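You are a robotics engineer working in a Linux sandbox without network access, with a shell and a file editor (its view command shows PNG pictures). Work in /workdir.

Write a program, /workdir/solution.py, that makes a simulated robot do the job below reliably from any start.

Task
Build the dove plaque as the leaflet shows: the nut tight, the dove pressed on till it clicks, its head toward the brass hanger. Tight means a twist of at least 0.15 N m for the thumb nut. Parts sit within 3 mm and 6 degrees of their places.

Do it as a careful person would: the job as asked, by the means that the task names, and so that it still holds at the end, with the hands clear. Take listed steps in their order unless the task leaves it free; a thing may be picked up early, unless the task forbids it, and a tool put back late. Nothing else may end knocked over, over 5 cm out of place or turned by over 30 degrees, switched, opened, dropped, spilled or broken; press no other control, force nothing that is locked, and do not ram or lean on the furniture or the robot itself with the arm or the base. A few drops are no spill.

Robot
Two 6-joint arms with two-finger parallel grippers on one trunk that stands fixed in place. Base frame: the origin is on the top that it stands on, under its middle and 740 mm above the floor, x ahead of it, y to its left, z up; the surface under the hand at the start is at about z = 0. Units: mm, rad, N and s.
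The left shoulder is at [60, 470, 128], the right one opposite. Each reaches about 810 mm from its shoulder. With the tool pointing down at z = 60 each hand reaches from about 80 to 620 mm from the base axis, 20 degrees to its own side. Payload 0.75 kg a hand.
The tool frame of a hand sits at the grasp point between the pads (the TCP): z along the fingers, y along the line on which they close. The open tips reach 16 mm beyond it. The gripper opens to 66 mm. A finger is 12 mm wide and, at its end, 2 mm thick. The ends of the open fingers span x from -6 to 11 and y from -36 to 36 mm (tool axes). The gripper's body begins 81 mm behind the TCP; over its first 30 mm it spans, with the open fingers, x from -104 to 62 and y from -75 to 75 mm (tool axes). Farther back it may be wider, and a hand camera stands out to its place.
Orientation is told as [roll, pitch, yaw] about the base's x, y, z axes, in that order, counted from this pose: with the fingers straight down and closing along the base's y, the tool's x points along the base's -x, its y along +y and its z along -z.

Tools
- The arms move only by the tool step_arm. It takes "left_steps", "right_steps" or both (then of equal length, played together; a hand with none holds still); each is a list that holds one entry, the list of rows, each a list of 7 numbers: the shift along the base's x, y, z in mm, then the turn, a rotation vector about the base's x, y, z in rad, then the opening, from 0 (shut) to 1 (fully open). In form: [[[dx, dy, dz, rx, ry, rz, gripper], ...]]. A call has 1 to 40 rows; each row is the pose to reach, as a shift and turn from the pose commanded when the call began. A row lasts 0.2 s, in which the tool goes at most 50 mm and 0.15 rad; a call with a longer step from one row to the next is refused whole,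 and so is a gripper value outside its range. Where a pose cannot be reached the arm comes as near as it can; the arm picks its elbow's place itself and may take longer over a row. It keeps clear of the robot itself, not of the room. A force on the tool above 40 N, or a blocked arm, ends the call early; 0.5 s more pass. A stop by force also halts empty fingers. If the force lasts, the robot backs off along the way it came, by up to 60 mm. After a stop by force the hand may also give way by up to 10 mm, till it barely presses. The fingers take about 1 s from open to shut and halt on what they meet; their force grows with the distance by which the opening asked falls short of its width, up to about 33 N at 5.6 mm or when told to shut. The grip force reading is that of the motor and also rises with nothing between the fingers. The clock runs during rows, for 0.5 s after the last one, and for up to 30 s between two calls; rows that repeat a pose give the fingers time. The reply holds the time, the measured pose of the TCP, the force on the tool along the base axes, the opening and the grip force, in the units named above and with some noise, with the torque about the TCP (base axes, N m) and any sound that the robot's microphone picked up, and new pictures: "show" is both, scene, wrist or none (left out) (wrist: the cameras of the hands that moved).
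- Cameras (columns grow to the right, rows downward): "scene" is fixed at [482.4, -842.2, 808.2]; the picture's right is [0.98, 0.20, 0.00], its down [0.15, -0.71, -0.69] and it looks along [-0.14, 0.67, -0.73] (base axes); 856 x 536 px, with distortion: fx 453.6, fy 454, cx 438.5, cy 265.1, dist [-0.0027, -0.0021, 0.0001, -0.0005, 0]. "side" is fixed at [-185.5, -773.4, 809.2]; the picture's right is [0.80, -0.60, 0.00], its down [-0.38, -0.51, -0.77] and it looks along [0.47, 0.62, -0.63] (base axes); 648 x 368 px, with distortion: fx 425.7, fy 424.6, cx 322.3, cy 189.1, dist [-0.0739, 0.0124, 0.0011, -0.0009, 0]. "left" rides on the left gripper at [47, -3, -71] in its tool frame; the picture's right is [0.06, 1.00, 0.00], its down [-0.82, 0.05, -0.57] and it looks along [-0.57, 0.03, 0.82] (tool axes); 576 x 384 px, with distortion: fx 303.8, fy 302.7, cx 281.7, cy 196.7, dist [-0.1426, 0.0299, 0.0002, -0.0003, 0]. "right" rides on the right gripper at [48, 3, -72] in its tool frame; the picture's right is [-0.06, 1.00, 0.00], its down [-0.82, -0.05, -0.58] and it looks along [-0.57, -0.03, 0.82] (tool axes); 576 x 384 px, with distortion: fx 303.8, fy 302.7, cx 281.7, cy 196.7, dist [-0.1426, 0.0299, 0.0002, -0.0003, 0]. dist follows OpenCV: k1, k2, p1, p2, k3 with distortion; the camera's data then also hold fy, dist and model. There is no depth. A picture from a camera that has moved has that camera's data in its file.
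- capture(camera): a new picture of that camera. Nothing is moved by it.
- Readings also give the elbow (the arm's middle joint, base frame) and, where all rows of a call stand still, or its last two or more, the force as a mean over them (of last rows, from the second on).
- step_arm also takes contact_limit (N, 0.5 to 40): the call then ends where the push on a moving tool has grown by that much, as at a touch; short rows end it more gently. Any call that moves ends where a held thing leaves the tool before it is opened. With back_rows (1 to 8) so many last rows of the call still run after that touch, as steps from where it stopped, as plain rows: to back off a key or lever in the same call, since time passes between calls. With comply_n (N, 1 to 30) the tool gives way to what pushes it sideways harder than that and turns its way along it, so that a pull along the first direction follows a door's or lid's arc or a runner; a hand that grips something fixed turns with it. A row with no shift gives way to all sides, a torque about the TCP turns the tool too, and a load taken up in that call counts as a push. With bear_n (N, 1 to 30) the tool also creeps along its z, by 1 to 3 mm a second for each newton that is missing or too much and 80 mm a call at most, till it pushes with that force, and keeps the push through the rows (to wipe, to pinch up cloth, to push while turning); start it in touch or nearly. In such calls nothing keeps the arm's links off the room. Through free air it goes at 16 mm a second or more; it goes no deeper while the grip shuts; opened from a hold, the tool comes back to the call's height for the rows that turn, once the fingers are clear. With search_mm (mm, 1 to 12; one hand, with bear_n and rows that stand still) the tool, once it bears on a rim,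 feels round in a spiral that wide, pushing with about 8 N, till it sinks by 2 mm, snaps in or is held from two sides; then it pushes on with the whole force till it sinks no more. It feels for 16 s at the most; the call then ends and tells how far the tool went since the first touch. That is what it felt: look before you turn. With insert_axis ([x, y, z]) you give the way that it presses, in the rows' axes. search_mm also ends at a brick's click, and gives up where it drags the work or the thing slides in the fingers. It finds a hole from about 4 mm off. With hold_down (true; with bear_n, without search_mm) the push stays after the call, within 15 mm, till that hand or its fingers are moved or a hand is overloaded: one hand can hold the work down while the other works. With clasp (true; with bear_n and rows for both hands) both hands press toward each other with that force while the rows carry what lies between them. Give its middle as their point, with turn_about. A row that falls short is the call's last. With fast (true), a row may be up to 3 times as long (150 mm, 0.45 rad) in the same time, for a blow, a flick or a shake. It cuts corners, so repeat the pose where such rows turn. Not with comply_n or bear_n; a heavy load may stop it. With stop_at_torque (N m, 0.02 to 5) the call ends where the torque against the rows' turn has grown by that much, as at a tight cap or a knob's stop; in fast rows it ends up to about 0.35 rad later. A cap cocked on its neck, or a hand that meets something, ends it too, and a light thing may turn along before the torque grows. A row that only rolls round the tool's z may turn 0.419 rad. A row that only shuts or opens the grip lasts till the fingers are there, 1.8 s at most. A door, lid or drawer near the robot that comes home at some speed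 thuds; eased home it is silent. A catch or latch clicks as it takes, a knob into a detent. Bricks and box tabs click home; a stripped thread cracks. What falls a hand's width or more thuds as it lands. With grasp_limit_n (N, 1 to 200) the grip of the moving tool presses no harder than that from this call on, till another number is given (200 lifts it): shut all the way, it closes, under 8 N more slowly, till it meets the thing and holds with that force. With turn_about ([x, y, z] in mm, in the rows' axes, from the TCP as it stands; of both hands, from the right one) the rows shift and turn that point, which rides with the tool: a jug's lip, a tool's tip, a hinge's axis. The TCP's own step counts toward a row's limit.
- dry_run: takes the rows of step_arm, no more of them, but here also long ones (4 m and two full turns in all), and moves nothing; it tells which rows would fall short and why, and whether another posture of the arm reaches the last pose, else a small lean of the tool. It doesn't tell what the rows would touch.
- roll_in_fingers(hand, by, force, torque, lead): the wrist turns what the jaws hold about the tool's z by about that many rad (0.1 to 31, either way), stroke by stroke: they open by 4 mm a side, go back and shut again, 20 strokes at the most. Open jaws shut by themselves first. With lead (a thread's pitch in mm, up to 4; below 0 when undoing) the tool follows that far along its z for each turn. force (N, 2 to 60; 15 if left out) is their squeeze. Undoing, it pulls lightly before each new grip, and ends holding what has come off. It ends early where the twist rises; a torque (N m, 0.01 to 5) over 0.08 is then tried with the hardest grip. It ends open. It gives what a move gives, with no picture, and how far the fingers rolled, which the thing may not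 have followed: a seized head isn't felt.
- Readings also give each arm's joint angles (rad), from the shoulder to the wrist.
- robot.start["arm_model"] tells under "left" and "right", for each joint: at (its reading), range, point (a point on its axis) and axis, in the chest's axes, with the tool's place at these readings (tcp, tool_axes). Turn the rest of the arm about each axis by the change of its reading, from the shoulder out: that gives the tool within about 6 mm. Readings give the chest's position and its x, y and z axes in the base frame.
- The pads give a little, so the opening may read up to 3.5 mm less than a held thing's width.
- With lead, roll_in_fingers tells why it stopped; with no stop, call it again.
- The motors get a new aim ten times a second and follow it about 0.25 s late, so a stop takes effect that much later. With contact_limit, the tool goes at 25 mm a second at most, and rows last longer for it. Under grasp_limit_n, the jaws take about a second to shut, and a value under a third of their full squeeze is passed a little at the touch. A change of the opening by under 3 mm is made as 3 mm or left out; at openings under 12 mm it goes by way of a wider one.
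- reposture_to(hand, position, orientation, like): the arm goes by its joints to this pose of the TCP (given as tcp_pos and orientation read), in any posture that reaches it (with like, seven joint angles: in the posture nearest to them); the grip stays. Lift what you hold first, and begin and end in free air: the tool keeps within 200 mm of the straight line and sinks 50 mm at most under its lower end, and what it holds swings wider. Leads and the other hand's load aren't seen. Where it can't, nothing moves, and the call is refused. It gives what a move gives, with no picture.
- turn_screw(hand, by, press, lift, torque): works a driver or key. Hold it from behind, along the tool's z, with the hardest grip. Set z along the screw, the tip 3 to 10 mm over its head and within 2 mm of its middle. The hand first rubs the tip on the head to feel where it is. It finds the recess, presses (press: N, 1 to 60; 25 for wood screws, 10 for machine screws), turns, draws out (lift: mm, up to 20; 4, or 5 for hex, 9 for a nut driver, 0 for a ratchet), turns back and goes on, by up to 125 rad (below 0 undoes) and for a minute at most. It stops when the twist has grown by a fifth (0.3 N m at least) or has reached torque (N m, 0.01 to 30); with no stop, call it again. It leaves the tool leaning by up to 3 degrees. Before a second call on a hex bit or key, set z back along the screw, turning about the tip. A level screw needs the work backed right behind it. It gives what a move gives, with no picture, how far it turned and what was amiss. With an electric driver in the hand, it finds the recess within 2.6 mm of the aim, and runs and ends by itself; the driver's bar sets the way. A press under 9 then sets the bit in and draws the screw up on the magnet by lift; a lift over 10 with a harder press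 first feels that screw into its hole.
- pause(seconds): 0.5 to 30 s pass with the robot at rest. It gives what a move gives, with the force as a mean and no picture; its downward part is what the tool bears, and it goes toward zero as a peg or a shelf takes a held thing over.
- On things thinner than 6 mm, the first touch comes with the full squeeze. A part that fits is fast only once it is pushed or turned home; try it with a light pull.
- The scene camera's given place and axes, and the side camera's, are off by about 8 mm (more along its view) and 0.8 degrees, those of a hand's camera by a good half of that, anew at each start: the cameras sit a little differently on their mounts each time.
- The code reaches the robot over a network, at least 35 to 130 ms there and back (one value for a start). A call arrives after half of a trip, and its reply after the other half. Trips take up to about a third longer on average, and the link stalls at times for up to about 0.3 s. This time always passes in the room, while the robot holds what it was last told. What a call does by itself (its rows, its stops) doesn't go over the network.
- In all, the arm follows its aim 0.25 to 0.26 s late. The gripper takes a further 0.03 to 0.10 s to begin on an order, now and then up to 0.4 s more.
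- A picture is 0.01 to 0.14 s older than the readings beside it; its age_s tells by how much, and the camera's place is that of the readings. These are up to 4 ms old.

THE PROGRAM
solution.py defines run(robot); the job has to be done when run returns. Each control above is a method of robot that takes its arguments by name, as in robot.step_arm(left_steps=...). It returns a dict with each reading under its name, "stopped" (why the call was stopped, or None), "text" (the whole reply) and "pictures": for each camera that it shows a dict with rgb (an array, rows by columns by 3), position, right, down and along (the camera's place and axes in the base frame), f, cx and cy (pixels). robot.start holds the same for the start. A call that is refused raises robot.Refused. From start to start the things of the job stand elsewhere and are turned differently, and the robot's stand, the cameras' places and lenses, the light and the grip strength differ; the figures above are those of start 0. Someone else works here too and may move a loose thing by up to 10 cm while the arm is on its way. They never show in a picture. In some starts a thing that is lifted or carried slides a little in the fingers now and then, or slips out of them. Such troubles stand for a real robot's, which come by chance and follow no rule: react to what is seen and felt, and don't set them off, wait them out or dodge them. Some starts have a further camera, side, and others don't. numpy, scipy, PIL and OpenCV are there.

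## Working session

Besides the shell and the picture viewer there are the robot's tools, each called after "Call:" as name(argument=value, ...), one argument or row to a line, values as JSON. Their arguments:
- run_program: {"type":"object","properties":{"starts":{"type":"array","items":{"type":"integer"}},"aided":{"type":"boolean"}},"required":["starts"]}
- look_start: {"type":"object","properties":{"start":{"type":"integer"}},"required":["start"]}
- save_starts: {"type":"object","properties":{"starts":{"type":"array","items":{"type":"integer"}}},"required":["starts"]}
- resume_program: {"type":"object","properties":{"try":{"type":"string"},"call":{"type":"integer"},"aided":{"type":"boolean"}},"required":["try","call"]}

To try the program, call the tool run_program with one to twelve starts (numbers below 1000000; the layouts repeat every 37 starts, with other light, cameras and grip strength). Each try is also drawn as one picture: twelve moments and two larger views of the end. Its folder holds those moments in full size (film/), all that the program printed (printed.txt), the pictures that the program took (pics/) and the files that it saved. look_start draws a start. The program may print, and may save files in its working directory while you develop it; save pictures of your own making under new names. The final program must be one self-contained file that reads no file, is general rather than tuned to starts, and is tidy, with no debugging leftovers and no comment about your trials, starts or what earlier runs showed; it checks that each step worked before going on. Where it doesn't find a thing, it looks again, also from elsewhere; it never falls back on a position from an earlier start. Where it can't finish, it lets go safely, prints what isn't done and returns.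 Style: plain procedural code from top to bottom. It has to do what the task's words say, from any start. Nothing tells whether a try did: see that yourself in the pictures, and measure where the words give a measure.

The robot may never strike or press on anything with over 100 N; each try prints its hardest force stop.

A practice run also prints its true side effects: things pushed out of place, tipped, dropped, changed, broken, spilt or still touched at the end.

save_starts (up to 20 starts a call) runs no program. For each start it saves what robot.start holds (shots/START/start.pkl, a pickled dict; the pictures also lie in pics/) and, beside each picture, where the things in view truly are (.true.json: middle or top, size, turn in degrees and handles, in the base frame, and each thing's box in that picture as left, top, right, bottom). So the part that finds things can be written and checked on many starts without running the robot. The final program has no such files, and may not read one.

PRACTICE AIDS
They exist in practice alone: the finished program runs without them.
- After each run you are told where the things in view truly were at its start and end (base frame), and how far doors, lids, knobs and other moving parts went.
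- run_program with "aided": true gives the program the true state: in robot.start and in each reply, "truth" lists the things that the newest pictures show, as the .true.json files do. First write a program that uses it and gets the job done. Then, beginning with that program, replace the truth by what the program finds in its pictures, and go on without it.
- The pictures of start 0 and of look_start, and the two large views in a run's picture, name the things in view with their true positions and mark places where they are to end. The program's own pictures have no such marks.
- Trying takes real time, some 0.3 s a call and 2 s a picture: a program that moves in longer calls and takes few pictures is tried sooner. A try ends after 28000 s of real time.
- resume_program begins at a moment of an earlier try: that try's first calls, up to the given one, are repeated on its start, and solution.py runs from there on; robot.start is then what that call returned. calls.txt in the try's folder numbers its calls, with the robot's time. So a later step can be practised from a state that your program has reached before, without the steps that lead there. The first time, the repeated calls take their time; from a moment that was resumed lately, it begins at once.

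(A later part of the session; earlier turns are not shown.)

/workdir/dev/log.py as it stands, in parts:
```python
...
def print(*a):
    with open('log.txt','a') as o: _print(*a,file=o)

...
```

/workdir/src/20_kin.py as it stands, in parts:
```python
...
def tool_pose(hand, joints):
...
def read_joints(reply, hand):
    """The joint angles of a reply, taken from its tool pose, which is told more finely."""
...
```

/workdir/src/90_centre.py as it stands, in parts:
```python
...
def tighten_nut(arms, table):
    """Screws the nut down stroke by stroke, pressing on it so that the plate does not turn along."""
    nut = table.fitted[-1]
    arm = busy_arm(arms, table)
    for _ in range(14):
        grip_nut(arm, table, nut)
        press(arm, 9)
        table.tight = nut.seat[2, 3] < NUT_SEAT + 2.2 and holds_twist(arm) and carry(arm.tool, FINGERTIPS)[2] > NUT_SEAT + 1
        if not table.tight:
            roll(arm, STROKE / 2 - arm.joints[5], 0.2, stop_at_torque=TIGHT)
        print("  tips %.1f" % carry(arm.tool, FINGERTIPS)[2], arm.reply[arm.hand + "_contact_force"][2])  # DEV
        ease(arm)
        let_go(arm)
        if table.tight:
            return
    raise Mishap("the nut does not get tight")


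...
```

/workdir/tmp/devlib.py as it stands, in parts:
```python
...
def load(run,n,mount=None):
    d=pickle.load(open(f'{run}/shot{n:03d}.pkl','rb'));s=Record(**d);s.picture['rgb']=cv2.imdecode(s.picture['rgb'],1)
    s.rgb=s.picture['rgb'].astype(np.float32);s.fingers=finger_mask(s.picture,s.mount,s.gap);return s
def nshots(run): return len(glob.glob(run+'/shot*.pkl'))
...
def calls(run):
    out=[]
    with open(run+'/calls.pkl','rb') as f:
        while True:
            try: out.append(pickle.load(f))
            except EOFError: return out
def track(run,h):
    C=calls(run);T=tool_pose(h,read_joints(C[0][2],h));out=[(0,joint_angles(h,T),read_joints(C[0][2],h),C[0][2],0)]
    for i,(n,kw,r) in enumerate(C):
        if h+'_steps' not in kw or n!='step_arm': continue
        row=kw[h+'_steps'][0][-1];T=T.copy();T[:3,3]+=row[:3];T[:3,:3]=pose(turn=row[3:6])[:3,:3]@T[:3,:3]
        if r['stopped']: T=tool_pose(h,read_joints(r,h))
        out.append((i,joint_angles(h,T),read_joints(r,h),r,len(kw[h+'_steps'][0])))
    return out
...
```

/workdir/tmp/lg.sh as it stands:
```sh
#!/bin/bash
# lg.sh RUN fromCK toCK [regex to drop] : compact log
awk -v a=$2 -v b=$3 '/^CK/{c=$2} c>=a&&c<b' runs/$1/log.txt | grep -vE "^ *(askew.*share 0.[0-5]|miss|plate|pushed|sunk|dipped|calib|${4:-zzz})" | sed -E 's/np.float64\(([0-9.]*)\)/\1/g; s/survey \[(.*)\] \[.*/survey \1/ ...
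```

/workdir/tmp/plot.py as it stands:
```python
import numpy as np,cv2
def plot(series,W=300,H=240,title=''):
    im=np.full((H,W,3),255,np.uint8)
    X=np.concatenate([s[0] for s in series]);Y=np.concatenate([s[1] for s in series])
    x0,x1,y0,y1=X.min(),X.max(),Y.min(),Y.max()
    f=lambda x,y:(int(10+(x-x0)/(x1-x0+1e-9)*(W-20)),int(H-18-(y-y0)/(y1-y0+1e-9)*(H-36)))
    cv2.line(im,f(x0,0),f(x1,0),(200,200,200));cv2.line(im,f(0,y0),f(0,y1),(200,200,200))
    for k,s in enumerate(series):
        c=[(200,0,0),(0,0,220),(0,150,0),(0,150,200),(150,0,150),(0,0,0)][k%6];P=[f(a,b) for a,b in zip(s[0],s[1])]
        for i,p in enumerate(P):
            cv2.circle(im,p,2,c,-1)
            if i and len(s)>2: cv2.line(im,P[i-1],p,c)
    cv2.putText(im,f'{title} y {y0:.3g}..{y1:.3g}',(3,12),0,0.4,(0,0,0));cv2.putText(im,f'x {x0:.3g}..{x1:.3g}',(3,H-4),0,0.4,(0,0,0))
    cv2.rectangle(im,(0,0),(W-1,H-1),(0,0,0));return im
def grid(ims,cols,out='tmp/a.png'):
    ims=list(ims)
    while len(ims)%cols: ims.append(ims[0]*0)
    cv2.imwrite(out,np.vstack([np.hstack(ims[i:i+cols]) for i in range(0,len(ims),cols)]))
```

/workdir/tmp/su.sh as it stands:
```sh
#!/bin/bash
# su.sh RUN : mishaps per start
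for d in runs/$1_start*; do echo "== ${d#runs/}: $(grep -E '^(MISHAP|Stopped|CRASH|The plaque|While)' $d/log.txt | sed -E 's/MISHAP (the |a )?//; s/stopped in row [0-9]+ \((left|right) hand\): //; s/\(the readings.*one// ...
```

Call:
run_program(
  starts=[229,233,236,237,238,240,241,245,249,253,254,255],
  aided=true,
)

```text
start 229: the program ran to its end; ended at 1559 s after 840 calls; force stops 0; side effects: none; picture: runs/056_start229/film.png
truly, at the start (base frame, mm): back plate middle [432.0, -114.0, 31.0], turned -87.0 degrees; long ray middle [313.0, 90.0, 6.0], turned 55.0 degrees; long ray middle [204.0, 307.0, 6.0], turned 112.0 degrees; long ray middle [310.0, 257.0, 6.0], turned -8.0 degrees; long ray middle [449.0, 57.0, 6.0], turned -111.0 degrees; long ray middle [481.0, 153.0, 6.0], turned 2.0 degrees; long ray middle [380.0, 198.0, 6.0], turned 4.0 degrees; short ray middle [223.0, -229.0, 6.0], turned -136.0 degrees; short ray middle [91.0, -235.0, 6.0], turned 23.0 degrees; short ray middle [490.0, -413.0, 6.0], turned 75.0 degrees; short ray middle [235.0, -8.0, 6.0], turned -83.0 degrees; short ray middle [335.0, -358.0, 6.0], turned 140.0 degrees; short ray middle [639.0, -387.0, 6.0], turned 78.0 degrees; clamp disc middle [370.0, -544.0, 9.0], turned 105.0 degrees; thumb nut middle [413.0, -330.0, 6.0], turned 116.0 degrees; wooden dove middle [487.0, 361.0, 9.0], turned -149.0 degrees
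truly, at the end (base frame, mm): back plate middle [244.0, 4.0, 31.0], turned -94.0 degrees; long ray middle [229.0, 93.0, 15.0], turned 86.0 degrees; long ray middle [301.0, 44.0, 15.0], turned 26.0 degrees; long ray middle [143.0, -32.0, 15.0], turned -154.0 degrees; long ray middle [216.0, -81.0, 15.0], turned -93.0 degrees; long ray middle [150.0, 55.0, 15.0], turned 146.0 degrees; long ray middle [295.0, -44.0, 15.0], turned -34.0 degrees; short ray middle [293.0, 1.0, 15.0], turned -4.0 degrees; short ray middle [253.0, -59.0, 15.0], turned -64.0 degrees; short ray middle [191.0, 70.0, 15.0], turned 116.0 degrees; short ray middle [150.0, 11.0, 15.0], turned 176.0 degrees; short ray middle [182.0, -53.0, 15.0], turned -124.0 degrees; short ray middle [262.0, 65.0, 15.0], turned 56.0 degrees; clamp disc middle [222.0, 6.0, 30.0], turned -168.0 degrees; thumb nut middle [222.0, 6.0, 44.0], turned 158.0 degrees; wooden dove middle [220.0, 6.0, 62.0], turned -95.0 degrees

start 233: the program ran to its end; ended at 1582 s after 814 calls; force stops 0; side effects: none; picture: runs/056_start233/film.png
truly, at the start (base frame, mm): back plate middle [212.0, 25.0, 31.0], turned 84.0 degrees; long ray middle [170.0, 192.0, 6.0], turned 14.0 degrees; long ray middle [187.0, 258.0, 6.0], turned 14.0 degrees; long ray middle [25.0, 210.0, 6.0], turned 99.0 degrees; long ray middle [389.0, 312.0, 6.0], turned 117.0 degrees; long ray middle [438.0, 109.0, 6.0], turned -115.0 degrees; long ray middle [304.0, 293.0, 6.0], turned 147.0 degrees; short ray middle [567.0, -175.0, 6.0], turned -11.0 degrees; short ray middle [204.0, -170.0, 6.0], turned 43.0 degrees; short ray middle [469.0, -193.0, 6.0], turned -125.0 degrees; short ray middle [355.0, -159.0,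 6.0], turned 20.0 degrees; short ray middle [441.0, -54.0, 6.0], turned -116.0 degrees; short ray middle [325.0, -303.0, 6.0], turned -142.0 degrees; clamp disc middle [491.0, -421.0, 9.0], turned 160.0 degrees; thumb nut middle [436.0, -314.0, 6.0], turned 110.0 degrees; wooden dove middle [277.0, 437.0, 9.0], turned -48.0 degrees
truly, at the end (base frame, mm): back plate middle [199.0, -2.0, 31.0], turned 80.0 degrees; long ray middle [288.0, -63.0, 15.0], turned -40.0 degrees; long ray middle [154.0, 50.0, 15.0], turned 140.0 degrees; long ray middle [205.0, -92.0, 15.0], turned -100.0 degrees; long ray middle [236.0, 80.0, 15.0], turned 80.0 degrees; long ray middle [139.0, -35.0, 15.0], turned -161.0 degrees; long ray middle [303.0, 24.0, 15.0], turned 21.0 degrees; short ray middle [245.0, -74.0, 15.0], turned -70.0 degrees; short ray middle [197.0, 61.0, 15.0], turned 110.0 degrees; short ray middle [291.0, -19.0, 15.0], turned -10.0 degrees; short ray middle [175.0, -61.0, 15.0], turned -130.0 degrees; short ray middle [150.0, 7.0, 15.0], turned 170.0 degrees; short ray middle [267.0, 48.0, 15.0], turned 50.0 degrees; clamp disc middle [221.0, -6.0, 30.0], turned -131.0 degrees; thumb nut middle [221.0, -6.0, 44.0], turned 121.0 degrees; wooden dove middle [223.0, -7.0, 62.0], turned 80.0 degrees

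start 236: the program ran to its end; ended at 1574 s after 863 calls; force stops 0; side effects: none; picture: runs/056_start236/film.png
truly, at the start (base frame, mm): back plate middle [402.0, 28.0, 31.0], turned -102.0 degrees; long ray middle [293.0, 180.0, 6.0], turned -10.0 degrees; long ray middle [350.0, 273.0, 6.0], turned 55.0 degrees; long ray middle [154.0, 237.0, 6.0], turned 53.0 degrees; long ray middle [468.0, 176.0, 6.0], turned -29.0 degrees; long ray middle [488.0, 284.0, 6.0], turned -11.0 degrees; long ray middle [597.0, 281.0, 6.0], turned 76.0 degrees; short ray middle [308.0, -80.0, 6.0], turned 159.0 degrees; short ray middle [233.0, 55.0, 6.0], turned -124.0 degrees; short ray middle [133.0, -62.0, 6.0], turned -92.0 degrees; short ray middle [295.0, -335.0, 6.0], turned 74.0 degrees; short ray middle [406.0, -149.0, 6.0], turned 175.0 degrees; short ray middle [278.0, -485.0, 6.0], turned 39.0 degrees; clamp disc middle [78.0, -284.0, 9.0], turned -97.0 degrees; thumb nut middle [411.0, -376.0, 6.0], turned -24.0 degrees; wooden dove middle [514.0, 441.0, 9.0], turned 174.0 degrees
truly, at the end (base frame, mm): back plate middle [237.0, -9.0, 31.0], turned -104.0 degrees; long ray middle [237.0, 81.0, 15.0], turned 76.0 degrees; long ray middle [279.0, -65.0, 15.0], turned -44.0 degrees; long ray middle [299.0, 20.0, 15.0], turned 16.0 degrees; long ray middle [195.0, -89.0, 15.0], turned -103.0 degrees; long ray middle [132.0, -28.0, 15.0], turned -164.0 degrees; long ray middle [153.0, 57.0, 15.0], turned 136.0 degrees; short ray middle [235.0, -73.0, 15.0], turned -74.0 degrees; short ray middle [146.0, 13.0, 15.0], turned 167.0 degrees; short ray middle [265.0, 47.0, 15.0], turned 45.0 degrees; short ray middle [165.0, -55.0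, 15.0], turned -134.0 degrees; short ray middle [285.0, -21.0, 15.0], turned -13.0 degrees; short ray middle [196.0, 65.0, 15.0], turned 106.0 degrees; clamp disc middle [216.0, -4.0, 30.0], turned -123.0 degrees; thumb nut middle [215.0, -4.0, 44.0], turned 1.0 degrees; wooden dove middle [213.0, -3.0, 62.0], turned -104.0 degrees

start 237: the program ran to its end; ended at 1468 s after 802 calls; force stops 0; side effects: none; picture: runs/056_start237/film.png
truly, at the start (base frame, mm): back plate middle [349.0, -12.0, 31.0], turned -101.0 degrees; long ray middle [194.0, 185.0, 6.0], turned -20.0 degrees; long ray middle [432.0, 280.0, 6.0], turned -16.0 degrees; long ray middle [399.0, 392.0, 6.0], turned 53.0 degrees; long ray middle [371.0, 188.0, 6.0], turned -126.0 degrees; long ray middle [288.0, 293.0, 6.0], turned 100.0 degrees; long ray middle [564.0, 302.0, 6.0], turned 96.0 degrees; short ray middle [208.0, -154.0, 6.0], turned -13.0 degrees; short ray middle [310.0, -315.0, 6.0], turned -106.0 degrees; short ray middle [14.0, -137.0, 6.0], turned -125.0 degrees; short ray middle [345.0, -193.0, 6.0], turned 28.0 degrees; short ray middle [251.0, -341.0, 6.0], turned -94.0 degrees; short ray middle [437.0, -263.0, 6.0], turned 124.0 degrees; clamp disc middle [483.0, -465.0, 9.0], turned 26.0 degrees; thumb nut middle [181.0, -270.0, 6.0], turned -2.0 degrees; wooden dove middle [578.0, 426.0, 9.0], turned -8.0 degrees
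truly, at the end (base frame, mm): back plate middle [238.0, -25.0, 31.0], turned -98.0 degrees; long ray middle [285.0, -76.0, 15.0], turned -38.0 degrees; long ray middle [136.0, -56.0, 15.0], turned -157.0 degrees; long ray middle [147.0, 31.0, 15.0], turned 143.0 degrees; long ray middle [205.0, -109.0, 15.0], turned -97.0 degrees; long ray middle [228.0, 65.0, 15.0], turned 82.0 degrees; long ray middle [297.0, 11.0, 15.0], turned 22.0 degrees; short ray middle [145.0, -12.0, 15.0], turned 172.0 degrees; short ray middle [287.0, -31.0, 15.0], turned -7.0 degrees; short ray middle [244.0, -88.0, 15.0], turned -67.0 degrees; short ray middle [260.0, 35.0, 15.0], turned 52.0 degrees; short ray middle [173.0, -78.0, 15.0], turned -128.0 degrees; short ray middle [189.0, 44.0, 15.0], turned 112.0 degrees; clamp disc middle [216.0, -22.0, 30.0], turned 97.0 degrees; thumb nut middle [216.0, -22.0, 44.0], turned -29.0 degrees; wooden dove middle [214.0, -21.0, 62.0], turned -98.0 degrees

start 238: the program ran to its end; ended at 1606 s after 807 calls; force stops 0; side effects: none; picture: runs/056_start238/film.png
truly, at the start (base frame, mm): back plate middle [339.0, -45.0, 31.0], turned -80.0 degrees; long ray middle [210.0, 56.0, 6.0], turned -170.0 degrees; long ray middle [142.0, 149.0, 6.0], turned 37.0 degrees; long ray middle [411.0, 342.0, 6.0], turned -91.0 degrees; long ray middle [429.0, 122.0, 6.0], turned 167.0 degrees; long ray middle [177.0, 282.0, 6.0], turned 95.0 degrees; long ray middle [277.0, 162.0, 6.0], turned -1.0 degrees; short ray middle [360.0, -387.0, 6.0], turned -124.0 degrees; short ray middle [140.0, -135.0, 6.0], turned -37.0 degrees; short ray middle [242.0, -244.0, 6.0], turned -104.0 degrees; short ray middle [354.0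, -170.0, 6.0], turned -175.0 degrees; short ray middle [447.0, -208.0, 6.0], turned 170.0 degrees; short ray middle [498.0, -275.0, 6.0], turned 20.0 degrees; clamp disc middle [604.0, -400.0, 9.0], turned 56.0 degrees; thumb nut middle [352.0, -289.0, 6.0], turned 115.0 degrees; wooden dove middle [249.0, 450.0, 9.0], turned 5.0 degrees
truly, at the end (base frame, mm): back plate middle [250.0, 8.0, 31.0], turned -94.0 degrees; long ray middle [235.0, 96.0, 15.0], turned 86.0 degrees; long ray middle [156.0, 58.0, 15.0], turned 146.0 degrees; long ray middle [222.0, -78.0, 15.0], turned -94.0 degrees; long ray middle [301.0, -40.0, 15.0], turned -34.0 degrees; long ray middle [150.0, -29.0, 15.0], turned -153.0 degrees; long ray middle [307.0, 47.0, 15.0], turned 26.0 degrees; short ray middle [157.0, 15.0, 15.0], turned 176.0 degrees; short ray middle [269.0, 68.0, 15.0], turned 55.0 degrees; short ray middle [197.0, 73.0, 15.0], turned 116.0 degrees; short ray middle [188.0, -50.0, 15.0], turned -124.0 degrees; short ray middle [260.0, -55.0, 15.0], turned -64.0 degrees; short ray middle [300.0, 4.0, 15.0], turned -4.0 degrees; clamp disc middle [228.0, 9.0, 30.0], turned 139.0 degrees; thumb nut middle [228.0, 9.0, 44.0], turned 146.0 degrees; wooden dove middle [226.0, 10.0, 62.0], turned -94.0 degrees

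start 240: the program ran to its end; ended at 1399 s after 716 calls; force stops 0; side effects: none; picture: runs/056_start240/film.png
truly, at the start (base frame, mm): back plate middle [328.0, -56.0, 31.0], turned -104.0 degrees; long ray middle [252.0, 334.0, 6.0], turned -97.0 degrees; long ray middle [57.0, 198.0, 6.0], turned 144.0 degrees; long ray middle [190.0, 110.0, 6.0], turned -8.0 degrees; long ray middle [290.0, 212.0, 6.0], turned -174.0 degrees; long ray middle [498.0, 336.0, 6.0], turned -113.0 degrees; long ray middle [395.0, 305.0, 6.0], turned 125.0 degrees; short ray middle [243.0, -288.0, 6.0], turned 157.0 degrees; short ray middle [530.0, -421.0, 6.0], turned 0.0 degrees; short ray middle [237.0, -365.0, 6.0], turned -146.0 degrees; short ray middle [509.0, -270.0, 6.0], turned 98.0 degrees; short ray middle [437.0, -329.0, 6.0], turned 13.0 degrees; short ray middle [65.0, -292.0, 6.0], turned -107.0 degrees; clamp disc middle [380.0, -545.0, 9.0], turned 30.0 degrees; thumb nut middle [413.0, -227.0, 6.0], turned -76.0 degrees; wooden dove middle [390.0, 473.0, 9.0], turned 85.0 degrees
truly, at the end (base frame, mm): back plate middle [247.0, -11.0, 31.0], turned -105.0 degrees; long ray middle [202.0, -89.0, 15.0], turned -106.0 degrees; long ray middle [141.0, -27.0, 15.0], turned -165.0 degrees; long ray middle [287.0, -67.0, 15.0], turned -46.0 degrees; long ray middle [164.0, 57.0, 15.0], turned 135.0 degrees; long ray middle [311.0, 17.0, 15.0], turned 14.0 degrees; long ray middle [249.0, 79.0, 15.0], turned 74.0 degrees; short ray middle [157.0, 14.0, 15.0], turned 165.0 degrees; short ray middle [175.0, -55.0, 15.0], turned -135.0 degrees; short ray middle [208.0, 64.0, 15.0], turned 104.0 degrees; short ray middle [244.0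, -74.0, 15.0], turned -75.0 degrees; short ray middle [295.0, -24.0, 15.0], turned -15.0 degrees; short ray middle [277.0, 45.0, 15.0], turned 45.0 degrees; clamp disc middle [226.0, -6.0, 30.0], turned 125.0 degrees; wooden dove middle [224.0, -4.0, 62.0], turned -107.0 degrees

start 241: the program ran to its end; ended at 1332 s after 717 calls; force stops 0; side effects: none; picture: runs/056_start241/film.png
truly, at the start (base frame, mm): back plate middle [386.0, 37.0, 31.0], turned 79.0 degrees; long ray middle [178.0, 124.0, 6.0], turned -38.0 degrees; long ray middle [219.0, 218.0, 6.0], turned 5.0 degrees; long ray middle [261.0, 313.0, 6.0], turned -7.0 degrees; long ray middle [432.0, 187.0, 6.0], turned 3.0 degrees; long ray middle [385.0, 298.0, 6.0], turned -101.0 degrees; long ray middle [488.0, 376.0, 6.0], turned 137.0 degrees; short ray middle [241.0, -423.0, 6.0], turned -6.0 degrees; short ray middle [195.0, -239.0, 6.0], turned 67.0 degrees; short ray middle [122.0, -313.0, 6.0], turned -54.0 degrees; short ray middle [566.0, -310.0, 6.0], turned 129.0 degrees; short ray middle [277.0, -160.0, 6.0], turned 69.0 degrees; short ray middle [340.0, -245.0, 6.0], turned 102.0 degrees; clamp disc middle [450.0, -385.0, 9.0], turned 89.0 degrees; thumb nut middle [485.0, -152.0, 6.0], turned 50.0 degrees; wooden dove middle [266.0, 453.0, 9.0], turned -16.0 degrees
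truly, at the end (base frame, mm): back plate middle [197.0, -2.0, 31.0], turned 80.0 degrees; long ray middle [300.0, 24.0, 15.0], turned 21.0 degrees; long ray middle [151.0, 50.0, 15.0], turned 140.0 degrees; long ray middle [233.0, 80.0, 15.0], turned 80.0 degrees; long ray middle [286.0, -61.0, 15.0], turned -40.0 degrees; long ray middle [204.0, -92.0, 15.0], turned -100.0 degrees; long ray middle [137.0, -37.0, 15.0], turned -159.0 degrees; short ray middle [243.0, -73.0, 15.0], turned -70.0 degrees; short ray middle [193.0, 61.0, 15.0], turned 111.0 degrees; short ray middle [264.0, 50.0, 15.0], turned 51.0 degrees; short ray middle [173.0, -61.0, 15.0], turned -129.0 degrees; short ray middle [148.0, 6.0, 15.0], turned 170.0 degrees; short ray middle [289.0, -17.0, 15.0], turned -9.0 degrees; clamp disc middle [218.0, -6.0, 30.0], turned 139.0 degrees; thumb nut middle [218.0, -6.0, 44.0], turned 51.0 degrees; wooden dove middle [221.0, -6.0, 62.0], turned 80.0 degrees

start 245: the program ran to its end; ended at 1773 s after 927 calls; force stops 0; side effects: none; picture: runs/056_start245/film.png
truly, at the start (base frame, mm): back plate middle [338.0, -24.0, 31.0], turned -103.0 degrees; long ray middle [217.0, 195.0, 6.0], turned 105.0 degrees; long ray middle [632.0, 249.0, 6.0], turned 23.0 degrees; long ray middle [246.0, 304.0, 6.0], turned -32.0 degrees; long ray middle [388.0, 147.0, 6.0], turned -33.0 degrees; long ray middle [501.0, 186.0, 6.0], turned -14.0 degrees; long ray middle [499.0, 286.0, 6.0], turned -16.0 degrees; short ray middle [134.0, 29.0, 6.0], turned -89.0 degrees; short ray middle [110.0, -101.0, 6.0], turned 142.0 degrees; short ray middle [101.0, -257.0, 6.0], turned 166.0 degrees; short ray middle [200.0, -274.0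, 6.0], turned -47.0 degrees; short ray middle [396.0, -253.0, 6.0], turned -109.0 degrees; short ray middle [151.0, -366.0, 6.0], turned 173.0 degrees; clamp disc middle [365.0, -440.0, 9.0], turned 126.0 degrees; thumb nut middle [305.0, -216.0, 6.0], turned -162.0 degrees; wooden dove middle [323.0, 429.0, 9.0], turned -114.0 degrees
truly, at the end (base frame, mm): back plate middle [235.0, -9.0, 31.0], turned -103.0 degrees; long ray middle [234.0, 81.0, 15.0], turned 76.0 degrees; long ray middle [298.0, 21.0, 15.0], turned 16.0 degrees; long ray middle [195.0, -89.0, 15.0], turned -103.0 degrees; long ray middle [150.0, 55.0, 15.0], turned 137.0 degrees; long ray middle [131.0, -30.0, 15.0], turned -162.0 degrees; long ray middle [278.0, -64.0, 15.0], turned -44.0 degrees; short ray middle [144.0, 12.0, 15.0], turned 167.0 degrees; short ray middle [263.0, 48.0, 15.0], turned 47.0 degrees; short ray middle [166.0, -57.0, 15.0], turned -132.0 degrees; short ray middle [193.0, 65.0, 15.0], turned 106.0 degrees; short ray middle [235.0, -72.0, 15.0], turned -73.0 degrees; short ray middle [284.0, -20.0, 15.0], turned -12.0 degrees; clamp disc middle [214.0, -4.0, 30.0], turned -162.0 degrees; thumb nut middle [214.0, -4.0, 44.0], turned -160.0 degrees; wooden dove middle [212.0, -4.0, 62.0], turned -104.0 degrees

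start 249: the program ran to its end; ended at 1979 s after 1013 calls; force stops 0; side effects: none; picture: runs/056_start249/film.png
truly, at the start (base frame, mm): back plate middle [236.0, -13.0, 31.0], turned -102.0 degrees; long ray middle [48.0, 105.0, 6.0], turned -145.0 degrees; long ray middle [80.0, 329.0, 6.0], turned -26.0 degrees; long ray middle [235.0, 318.0, 6.0], turned 1.0 degrees; long ray middle [369.0, 138.0, 6.0], turned -150.0 degrees; long ray middle [401.0, 325.0, 6.0], turned -36.0 degrees; long ray middle [281.0, 254.0, 6.0], turned 177.0 degrees; short ray middle [340.0, -177.0, 6.0], turned -18.0 degrees; short ray middle [-44.0, -158.0, 6.0], turned -52.0 degrees; short ray middle [325.0, -451.0, 6.0], turned 83.0 degrees; short ray middle [252.0, -186.0, 6.0], turned 105.0 degrees; short ray middle [33.0, -346.0, 6.0], turned -11.0 degrees; short ray middle [472.0, -285.0, 6.0], turned 2.0 degrees; clamp disc middle [209.0, -371.0, 9.0], turned 97.0 degrees; thumb nut middle [160.0, -248.0, 6.0], turned -113.0 degrees; wooden dove middle [446.0, 464.0, 9.0], turned 23.0 degrees
truly, at the end (base frame, mm): back plate middle [232.0, -4.0, 31.0], turned -98.0 degrees; long ray middle [279.0, -54.0, 15.0], turned -38.0 degrees; long ray middle [291.0, 33.0, 15.0], turned 22.0 degrees; long ray middle [198.0, -87.0, 15.0], turned -98.0 degrees; long ray middle [221.0, 86.0, 15.0], turned 82.0 degrees; long ray middle [141.0, 53.0, 15.0], turned 142.0 degrees; long ray middle [129.0, -34.0, 15.0], turned -157.0 degrees; short ray middle [281.0, -10.0, 15.0], turned -7.0 degrees; short ray middle [139.0, 9.0, 15.0], turned 172.0 degrees; short ray middle [237.0, -67.0, 15.0], turned -68.0 degrees; short ray middle [166.0, -57.0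, 15.0], turned -128.0 degrees; short ray middle [253.0, 56.0, 15.0], turned 53.0 degrees; short ray middle [183.0, 66.0, 15.0], turned 112.0 degrees; clamp disc middle [210.0, -1.0, 30.0], turned 148.0 degrees; thumb nut middle [210.0, -1.0, 44.0], turned -126.0 degrees; wooden dove middle [208.0, -1.0, 62.0], turned -98.0 degrees

start 253: the program ran to its end; ended at 1479 s after 751 calls; force stops 0; side effects: none; picture: runs/056_start253/film.png
truly, at the start (base frame, mm): back plate middle [350.0, -81.0, 31.0], turned -98.0 degrees; long ray middle [309.0, 191.0, 6.0], turned -41.0 degrees; long ray middle [137.0, 64.0, 6.0], turned 137.0 degrees; long ray middle [383.0, 450.0, 6.0], turned -4.0 degrees; long ray middle [436.0, 92.0, 6.0], turned -2.0 degrees; long ray middle [577.0, 160.0, 6.0], turned -136.0 degrees; long ray middle [302.0, 93.0, 6.0], turned -25.0 degrees; short ray middle [247.0, -219.0, 6.0], turned -121.0 degrees; short ray middle [238.0, -377.0, 6.0], turned -111.0 degrees; short ray middle [98.0, -304.0, 6.0], turned -160.0 degrees; short ray middle [407.0, -252.0, 6.0], turned 18.0 degrees; short ray middle [315.0, -551.0, 6.0], turned -88.0 degrees; short ray middle [319.0, -329.0, 6.0], turned -150.0 degrees; clamp disc middle [429.0, -451.0, 9.0], turned 172.0 degrees; thumb nut middle [272.0, -465.0, 6.0], turned -179.0 degrees; wooden dove middle [381.0, 313.0, 9.0], turned -15.0 degrees
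truly, at the end (base frame, mm): back plate middle [245.0, -16.0, 31.0], turned -99.0 degrees; long ray middle [291.0, -69.0, 15.0], turned -40.0 degrees; long ray middle [142.0, -43.0, 15.0], turned -160.0 degrees; long ray middle [210.0, -99.0, 15.0], turned -99.0 degrees; long ray middle [156.0, 43.0, 15.0], turned 141.0 degrees; long ray middle [306.0, 18.0, 15.0], turned 21.0 degrees; long ray middle [238.0, 74.0, 15.0], turned 80.0 degrees; short ray middle [249.0, -80.0, 15.0], turned -69.0 degrees; short ray middle [178.0, -67.0, 15.0], turned -129.0 degrees; short ray middle [269.0, 42.0, 15.0], turned 50.0 degrees; short ray middle [294.0, -24.0, 15.0], turned -9.0 degrees; short ray middle [199.0, 54.0, 15.0], turned 110.0 degrees; short ray middle [153.0, -1.0, 15.0], turned 172.0 degrees; clamp disc middle [223.0, -13.0, 30.0], turned -114.0 degrees; thumb nut middle [224.0, -12.0, 44.0], turned -129.0 degrees; wooden dove middle [221.0, -12.0, 62.0], turned -100.0 degrees

start 254: the program ran to its end; ended at 1824 s after 1010 calls; force stops 0; side effects: none; picture: runs/056_start254/film.png
truly, at the start (base frame, mm): back plate middle [392.0, -81.0, 31.0], turned -85.0 degrees; long ray middle [146.0, 13.0, 6.0], turned 152.0 degrees; long ray middle [234.0, 207.0, 6.0], turned 150.0 degrees; long ray middle [328.0, 265.0, 6.0], turned -68.0 degrees; long ray middle [429.0, 86.0, 6.0], turned -141.0 degrees; long ray middle [286.0, 78.0, 6.0], turned 4.0 degrees; long ray middle [215.0, 312.0, 6.0], turned -13.0 degrees; short ray middle [360.0, -329.0, 6.0], turned 22.0 degrees; short ray middle [304.0, -396.0, 6.0], turned 17.0 degrees; short ray middle [380.0, -241.0, 6.0], turned 2.0 degrees; short ray middle [531.0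, -277.0, 6.0], turned -61.0 degrees; short ray middle [467.0, -265.0, 6.0], turned 80.0 degrees; short ray middle [337.0, -524.0, 6.0], turned -58.0 degrees; clamp disc middle [206.0, -234.0, 9.0], turned 172.0 degrees; thumb nut middle [431.0, -496.0, 6.0], turned -2.0 degrees; wooden dove middle [557.0, 364.0, 9.0], turned -159.0 degrees
truly, at the end (base frame, mm): back plate middle [238.0, -18.0, 31.0], turned -100.0 degrees; long ray middle [202.0, -100.0, 15.0], turned -99.0 degrees; long ray middle [231.0, 72.0, 15.0], turned 80.0 degrees; long ray middle [298.0, 16.0, 15.0], turned 20.0 degrees; long ray middle [283.0, -70.0, 15.0], turned -40.0 degrees; long ray middle [134.0, -45.0, 15.0], turned -159.0 degrees; long ray middle [149.0, 42.0, 15.0], turned 140.0 degrees; short ray middle [286.0, -27.0, 15.0], turned -10.0 degrees; short ray middle [241.0, -81.0, 15.0], turned -69.0 degrees; short ray middle [262.0, 40.0, 15.0], turned 50.0 degrees; short ray middle [170.0, -69.0, 15.0], turned -129.0 degrees; short ray middle [192.0, 53.0, 15.0], turned 110.0 degrees; short ray middle [146.0, -2.0, 15.0], turned 170.0 degrees; clamp disc middle [216.0, -15.0, 30.0], turned -163.0 degrees; thumb nut middle [216.0, -14.0, 44.0], turned 37.0 degrees; wooden dove middle [214.0, -14.0, 62.0], turned -100.0 degrees

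start 255: the program ran to its end; ended at 1455 s after 762 calls; force stops 0; side effects: none; picture: runs/056_start255/film.png
truly, at the start (base frame, mm): back plate middle [236.0, 3.0, 31.0], turned 24.0 degrees; long ray middle [330.0, 318.0, 6.0], turned -166.0 degrees; long ray middle [192.0, 183.0, 6.0], turned 16.0 degrees; long ray middle [94.0, 258.0, 6.0], turned -5.0 degrees; long ray middle [416.0, 96.0, 6.0], turned 13.0 degrees; long ray middle [311.0, 246.0, 6.0], turned -13.0 degrees; long ray middle [445.0, 222.0, 6.0], turned 89.0 degrees; short ray middle [322.0, -266.0, 6.0], turned -147.0 degrees; short ray middle [122.0, -277.0, 6.0], turned -7.0 degrees; short ray middle [582.0, -350.0, 6.0], turned -79.0 degrees; short ray middle [433.0, -267.0, 6.0], turned 56.0 degrees; short ray middle [420.0, 12.0, 6.0], turned 126.0 degrees; short ray middle [425.0, -163.0, 6.0], turned 162.0 degrees; clamp disc middle [464.0, -464.0, 9.0], turned -40.0 degrees; thumb nut middle [515.0, -316.0, 6.0], turned -63.0 degrees; wooden dove middle [251.0, 423.0, 9.0], turned 67.0 degrees
truly, at the end (base frame, mm): back plate middle [213.0, 22.0, 31.0], turned 20.0 degrees; long ray middle [236.0, 87.0, 15.0], turned 80.0 degrees; long ray middle [206.0, -85.0, 15.0], turned -99.0 degrees; long ray middle [153.0, 57.0, 15.0], turned 141.0 degrees; long ray middle [303.0, 31.0, 15.0], turned 19.0 degrees; long ray middle [139.0, -29.0, 15.0], turned -160.0 degrees; long ray middle [288.0, -55.0, 15.0], turned -40.0 degrees; short ray middle [291.0, -11.0, 15.0], turned -10.0 degrees; short ray middle [196.0, 68.0, 15.0], turned 111.0 degrees; short ray middle [246.0, -66.0, 15.0], turned -70.0 degrees; short ray middle [175.0, -54.0,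 15.0], turned -130.0 degrees; short ray middle [267.0, 56.0, 15.0], turned 49.0 degrees; short ray middle [150.0, 14.0, 15.0], turned 170.0 degrees; clamp disc middle [220.0, 1.0, 30.0], turned 32.0 degrees; thumb nut middle [221.0, 1.0, 44.0], turned -23.0 degrees; wooden dove middle [222.0, -1.0, 62.0], turned 20.0 degrees
```

```bash
cd /workdir; tmp/su.sh 056 | cut -c1-500; tmp/lg.sh 056_start240 600 2000 'see|fingers|gap|down|SLOT|askew' | tail -22; python3 - <<'E'
exec(open('/workdir/tmp/devlib.py').read())
r='runs/056_start240'
s=load(r,nshots(r)-1)
for t in s.truth:
    if t['name'] in('thumb nut','wooden dove','back plate'): print(t)
E
grep -h "twist" runs/056*/log.txt | awk '$2>0.2{printf "%s ",$2}'
```

```text
== 056_start229: long notflat@143;The plaque is built.;
== 056_start233: long notflat@118;long notflat@171;The plaque is built.;
== 056_start236: The plaque is built.;
== 056_start237: fingers did not shut on the long@161;The plaque is built.;
== 056_start238: long notflat@296;The plaque is built.;
== 056_start240: The plaque is built.;
== 056_start241: The plaque is built.;
== 056_start245: fingers did not shut on the long@159;The plaque is built.;
== 056_start249:  held thing left the tool@70;long cannot be put in as it is held@202;fingers did not shut on the long@260;long notflat@341;short cannot be reached@605;The plaque is built.;
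== 056_start253: The plaque is built.;
== 056_start254: long notflat@197;fingers did not shut on the long@231;The plaque is built.;
== 056_start255: long notflat@238;The plaque is built.;
CK 681 14 t 1313
 hanger 129 [0.93 0. 0. 0. 0. 0.]
take dove left [391 470 0.56 -0. 0. 3.04] [6. 0. 0. -0. -0. -3.14] call 683
 held 131 0.56 0.56 n 150 [0.08 -0.19 -0.09 2.93 -6.34 7.75] 21
 poked [0.75 -0.41 0.65 -2.2 -3.75 1.38] 9.2
 poked [0.78 -0.48 0.64 -0.18 -3.94 -0.67] 8.3
 poked [1.09 -0.67 0.55 1.62 -6.08 -0.71] 12
 onto [0.92 -1.79 -6.91 6.97 -2.54 -0.66] 6.5
 held 132 0.62 0.62 n 167 [-0.09 0.03 -0.08 -0.72 -4.83 -7.1] 21
 press [3.3, -10, 11] 53 
 press [1.4, -6.8, 10] 53 
 press [0.4, -1.5, 11] 52 snap
 ON BOLT dove 133 0.79 [-0.22 -0.23 53 1.42 -0.51 -11] TRUE z [52, 71] tilt 0 plateyaw -15 rel [0.27 0.73 -2.]
The plaque is built.
{'name': 'back plate', 'centre': [247.0, -11.0, 31.0], 'size': [190.0, 234.0, 61.0], 'yaw': -105.0, 'tilt': 0, 'foot_top_z': [0.0, 61.0]}
{'name': 'thumb nut', 'centre': [226.0, -5.0, 44.0], 'size': [28.0, 28.0, 11.0], 'yaw': -41.0, 'tilt': 0, 'foot_top_z': [39.0, 50.0]}
{'name': 'wooden dove', 'centre': [224.0, -4.0, 62.0], 'size': [115.0, 101.0, 18.0], 'yaw': -107.0, 'tilt': 0, 'foot_top_z': [52.0, 71.0]}
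0.205 0.256 0.302 0.223 0.342 0.333 0.289 0.277 0.246 0.210 0.206 0.209 0.233 0.244 0.203 0.283 0.266 0.201 0.257 0.241 
```

View /workdir/runs/056_start240/film.png

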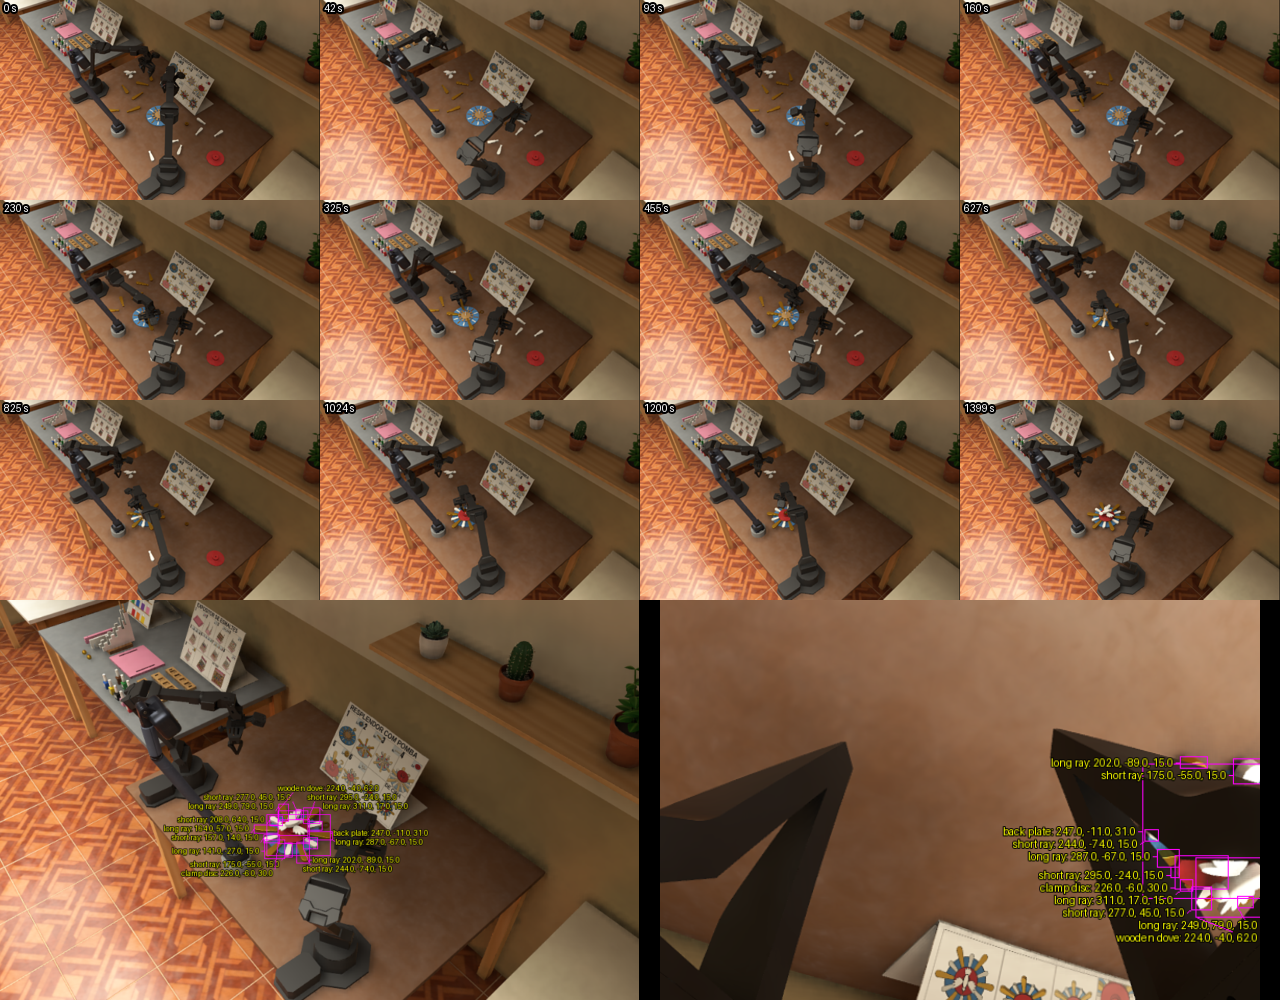

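```bash
cd /workdir; python3 - <<'E'
exec(open('/workdir/tmp/devlib.py').read())
for r in sorted(glob.glob('runs/055*')+glob.glob('runs/056*')):
    C=calls(r);free=[];P=[];cur=[]
    for i,(n,kw,x) in enumerate(C):
        if n=='step_arm' and 'stop_at_torque' in kw:
            h='left' if 'left_steps' in kw else 'right'
            m=-np.array(x[h+'_moment'])@tool_pose(h,read_joints(x,h))[:3,2]
            if not x['stopped']: free.append(m)
            else: P.append('|')
        if n=='pause':
            cur.append(-np.array(x[h+'_moment'])@tool_pose(h,read_joints(x,h))[:3,2])
            if len(cur)==5: P.append('%.2f'%np.mean(cur));cur=[]
    print(r[5:],h[0],'free %.3f sd %.3f n %d'%(np.mean(free),np.std(free),len(free)),' '.join(P).replace('0.','.'))
E
```

```text
055_start119 r free 0.051 sd 0.015 n 7 .04 .04 .05 .07 .07 .10 | .26 .31
055_start120 r free 0.021 sd 0.023 n 7 .05 .03 .04 .04 .03 .04 | .29
055_start121 r free 0.066 sd 0.034 n 7 .07 .07 .06 .04 .03 .07 | .17 .08 .13 | .35
055_start123 r free 0.053 sd 0.015 n 7 .09 .04 .07 .09 .10 .10 .10 .10 .10 | .23 .26 .33
055_start124 r free 0.017 sd 0.035 n 7 .08 .02 .05 | .11 .17 .13 | .35
055_start128 r free 0.069 sd 0.025 n 7 .10 .09 .10 .10 .09 .10 | .15 .10 .17 .23 .30
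055_start132 r free 0.050 sd 0.029 n 7 .04 .04 .07 .09 .08 .08 | .33
055_start136 r free 0.035 sd 0.025 n 7 .09 .08 .08 .10 .08 .09 | .19 .12 .18 .25 .23 .39
055_start140 r free 0.060 sd 0.022 n 7 .02 .01 .04 .09 .08 .05 | .30
055_start141 r free 0.035 sd 0.022 n 7 .01 .01 .02 .02 .02 .02 | .07 .08 .21 .16 .26 .27 .28 .31
055_start168 r free 0.079 sd 0.033 n 7 .08 .10 .10 .03 .03 .03 .09 .07 .02 | .09 .11 .15 .18 .20 .22 .25 .26 .26 .26 .30
055_start77 r free 0.059 sd 0.025 n 7 .11 .09 .11 .09 .09 .07 | .19 .19 .16 .08 | .31
056_start229 r free 0.075 sd 0.022 n 7 .06 .10 .07 .06 .06 .07 | .25 .23 .22 .17 .09 | .31
056_start233 r free 0.072 sd 0.024 n 7 .08 .08 .08 .07 .09 .08 | .35
056_start236 r free 0.061 sd 0.031 n 7 .05 .06 .03 .05 .07 .09 | .14 .09 .11 | .16 .14 .12 | .27 .21 .21 .20 .20 .13 | .39
056_start237 r free 0.047 sd 0.028 n 7 .06 .05 .06 .03 -.01 .03 | .07 .07 .14 | .38
056_start238 r free 0.051 sd 0.035 n 7 .09 .10 .10 .08 .06 .06 | .34
056_start240 r free 0.022 sd 0.029 n 7 .05 .05 .05 | .06 .12 .18 .23 .24 .33
056_start241 r free 0.066 sd 0.026 n 7 .09 .09 .09 .08 .04 .09 | .14 .21 .30
056_start245 r free 0.060 sd 0.034 n 7 .05 .05 .06 .03 .08 .03 | .24 .22 .23 .24 .26 .26 .26 .28 .29
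056_start249 r free 0.073 sd 0.031 n 7 .08 .06 .06 .06 .06 .07 | .17 .25 .33
056_start253 r free 0.045 sd 0.035 n 7 .02 .03 -.00 .02 .02 .03 | .11 .15 .24 .32
056_start254 r free 0.071 sd 0.037 n 7 .09 .11 .09 .15 .12 .13 | .22 .19 .20 .15 .11 | .25 .22 .16 .17 .07 | .25 .21 .21 .20 .15 .09 | .25 .23 .20 .17 .11 | .31
056_start255 r free 0.014 sd 0.042 n 7 .04 .06 .06 .04 .06 .06 | .29
```

```bash
cd /workdir; cat > tmp/tw.py <<'E'
exec(open('/workdir/tmp/devlib.py').read())
for r in sys.argv[1:]:
    r='runs/'+r;C=calls(r);cur=[];print(r);on=False
    for i,(n,kw,x) in enumerate(C):
        if n=='step_arm' and 'stop_at_torque' in kw:
            h='left' if 'left_steps' in kw else 'right'
            if x['stopped']: on=True
            if on: print('| roll',i,'q6 %.2f'%read_joints(x,h)[5],'stop' if x['stopped'] else 'free','z %.1f'%x[h+'_tcp_pos'][2],'grip',x[h+'_gripper_force'])
        if on and n=='capture' and x.get('truth'):
            print('  ',{t['name'][:5]:t['yaw'] for t in x['truth'] if t['name'] in('thumb nut','back plate','clamp disc')},end=' ')
        if n=='pause':
            cur.append((-np.array(x[h+'_moment'])@tool_pose(h,read_joints(x,h))[:3,2],x[h+'_contact_force'][2],x[h+'_tcp_pos'][2],read_joints(x,h)[5]))
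            if len(cur)==5:
                if on: print('(%.2f F%.0f z%.1f q%.3f)'%tuple(np.mean(cur,axis=0)),end=' ')
                cur=[]
    print()
E
python3 tmp/tw.py 056_start254 056_start236 056_start245 055_start168 | cut -c1-420
```

```text
runs/056_start254
| roll 780 q6 -1.43 stop z 55.0 grip 33.2
(0.22 F8 z56.8 q-2.703) (0.19 F9 z56.6 q-2.671) (0.20 F9 z56.4 q-2.631) (0.15 F9 z56.2 q-2.598) (0.11 F9 z56.0 q-2.559) | roll 823 q6 -2.44 stop z 55.4 grip 32.8
(0.25 F10 z59.5 q-2.707) (0.22 F9 z59.3 q-2.672) (0.16 F8 z59.0 q-2.635) (0.17 F9 z58.8 q-2.604) (0.07 F8 z58.5 q-2.558) | roll 865 q6 -2.43 stop z 57.9 grip 32.9
(0.25 F10 z58.0 q-2.701) (0.21 F10 z57.8 q-2.665) (0.21 F10 z57.6 q-2.627) (0.20 F10 z57.3 q-2.592) (0.15 F10 z57.1 q-2.552) (0.09 F10 z57.0 q-2.518) | roll 912 q6 -2.41 stop z 56.4 grip 32.8
(0.25 F10 z59.4 q-2.703) (0.23 F8 z59.3 q-2.666) (0.20 F8 z59.1 q-2.635) (0.17 F12 z58.9 q-2.594) (0.11 F14 z58.5 q-2.556) | roll 953 q6 -2.36 stop z 57.8 grip 33.2
(0.31 F10 z58.4 q-2.704) 
runs/056_start236
| roll 699 q6 -1.49 stop z 62.1 grip 29.2
(0.14 F13 z59.5 q-2.652) (0.09 F10 z59.2 q-2.612) (0.11 F10 z59.0 q-2.583) | roll 729 q6 -2.40 stop z 58.5 grip 29.2
(0.16 F11 z59.5 q-2.640) (0.14 F12 z59.3 q-2.609) (0.12 F13 z59.1 q-2.575) | roll 762 q6 -2.38 stop z 58.7 grip 28.6
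(0.27 F9 z61.6 q-2.661) (0.21 F7 z61.3 q-2.624) (0.21 F9 z61.3 q-2.583) (0.20 F10 z61.2 q-2.553) (0.20 F11 z61.0 q-2.515) (0.13 F7 z60.8 q-2.475) | roll 810 q6 -2.19 stop z 60.2 grip 29.2
(0.39 F11 z60.0 q-2.661) 
runs/056_start245
| roll 822 q6 -1.18 stop z 59.0 grip 33.3
(0.24 F16 z59.5 q-2.604) (0.22 F10 z59.5 q-2.565) (0.23 F10 z59.5 q-2.536) (0.24 F12 z59.4 q-2.496) (0.26 F9 z59.4 q-2.468) (0.26 F12 z59.4 q-2.431) (0.26 F9 z59.4 q-2.393) (0.28 F8 z59.5 q-2.367) (0.29 F7 z59.4 q-2.329) 
runs/055_start168
| roll 830 q6 -1.45 stop z 61.3 grip 33.4
(0.09 F14 z61.1 q-2.642) (0.11 F14 z60.9 q-2.612) (0.15 F14 z60.7 q-2.577) (0.18 F14 z60.3 q-2.545) (0.20 F13 z60.2 q-2.515) (0.22 F13 z60.0 q-2.478) (0.25 F13 z59.9 q-2.450) (0.26 F13 z59.9 q-2.414) (0.26 F13 z59.8 q-2.377) (0.26 F12 z59.9 q-2.340) (0.30 F12 z59.9 q-2.306) 
```

```bash
cd /workdir; for r in 056_start254 056_start236 056_start245 055_start168; do echo $r; grep -E "tips" runs/$r/log.txt | tail -6 | tr '\n' ' '; echo; python3 - $r <<'E'
exec(open('/workdir/tmp/devlib.py').read())
r='runs/'+sys.argv[1]
for n in range(nshots(r)-13,nshots(r)-3):
    d=pickle.load(open(f'{r}/shot{n:03d}.pkl','rb'))
    print(d['call'],[t['yaw'] for k in ('back plate','clamp disc','thumb nut') for t in d['truth'] if t['name']==k],end='; ')
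print()
E
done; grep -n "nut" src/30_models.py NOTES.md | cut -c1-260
```

```text
056_start254
  tips 38.7 1.2   tips 39.1 -0.5   tips 41.6 1.6   tips 40.1 1.1   tips 41.6 1.0   tips 42.1 10.2 
713 [-100.0, -162.0, -15.0]; 725 [-100.0, -162.0, 41.0]; 755 [-100.0, -162.0, 96.0]; 785 [-101.0, -164.0, 43.0]; 828 [-96.0, -159.0, 42.0]; 870 [-97.0, -160.0, 41.0]; 917 [-97.0, -160.0, 41.0]; 958 [-100.0, -163.0, 37.0]; 975 [-100.0, -163.0, 37.0]; 978 [-100.0, -163.0, 37.0]; 
056_start236
  tips 41.9 6.4   tips 44.2 4.0   tips 40.7 -0.3   tips 40.8 -4.9   tips 42.4 -3.5   tips 42.2 16.3 
619 [-103.0, -122.0, -98.0]; 631 [-103.0, -122.0, -38.0]; 645 [-103.0, -122.0, 22.0]; 675 [-103.0, -122.0, 81.0]; 704 [-103.0, -122.0, 19.0]; 734 [-99.0, -118.0, 15.0]; 767 [-94.0, -113.0, 12.0]; 815 [-104.0, -123.0, 1.0]; 832 [-104.0, -123.0, 1.0]; 835 [-104.0, -123.0, 1.0]; 
056_start245
  tips 44.9 11.2   tips 43.2 9.2   tips 40.1 8.2   tips 40.7 6.8   tips 43.2 5.1   tips 43.7 8.0 
704 [-103.0, -162.0, -77.0]; 716 [-103.0, -162.0, -16.0]; 727 [-103.0, -162.0, 45.0]; 740 [-103.0, -162.0, 107.0]; 752 [-103.0, -162.0, 167.0]; 764 [-103.0, -162.0, -126.0]; 797 [-103.0, -162.0, -65.0]; 827 [-103.0, -162.0, -146.0]; 892 [-103.0, -162.0, -161.0]; 895 [-103.0, -162.0, -161.0]; 
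055_start168
  tips 43.0 8.9   tips 40.7 13.7   tips 40.5 11.2   tips 43.0 10.3   tips 43.6 2.8   tips 42.2 12.1 
700 [78.0, 140.0, -146.0]; 712 [78.0, 140.0, -90.0]; 723 [78.0, 140.0, -34.0]; 735 [78.0, 140.0, 24.0]; 747 [78.0, 140.0, 83.0]; 776 [77.0, 139.0, 144.0]; 806 [77.0, 139.0, -158.0]; 835 [77.0, 139.0, 138.0]; 911 [77.0, 139.0, 130.0]; 914 [77.0, 139.0, 130.0]; 
src/30_models.py:3:# disc and the nut, under the dove's socket, and at the dovetail's end of a ray. Its x points to
src/30_models.py:81:    "nut": [prism(ellipse(13.8, 13.8, 24), 0, NUT_HEIGHT, GOLD)],
src/30_models.py:94:    "nut": [(0, 14)],
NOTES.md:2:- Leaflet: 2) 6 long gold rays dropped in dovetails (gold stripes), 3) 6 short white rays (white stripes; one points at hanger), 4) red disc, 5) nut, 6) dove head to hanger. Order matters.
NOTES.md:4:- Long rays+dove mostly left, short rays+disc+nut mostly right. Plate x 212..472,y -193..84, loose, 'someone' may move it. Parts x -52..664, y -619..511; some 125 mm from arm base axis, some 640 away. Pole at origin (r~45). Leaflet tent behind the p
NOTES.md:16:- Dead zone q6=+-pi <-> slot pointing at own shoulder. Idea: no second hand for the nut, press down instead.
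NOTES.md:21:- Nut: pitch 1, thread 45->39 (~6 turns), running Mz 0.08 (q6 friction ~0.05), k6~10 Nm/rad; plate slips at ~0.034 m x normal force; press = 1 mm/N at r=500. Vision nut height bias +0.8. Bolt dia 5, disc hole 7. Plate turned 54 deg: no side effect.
```

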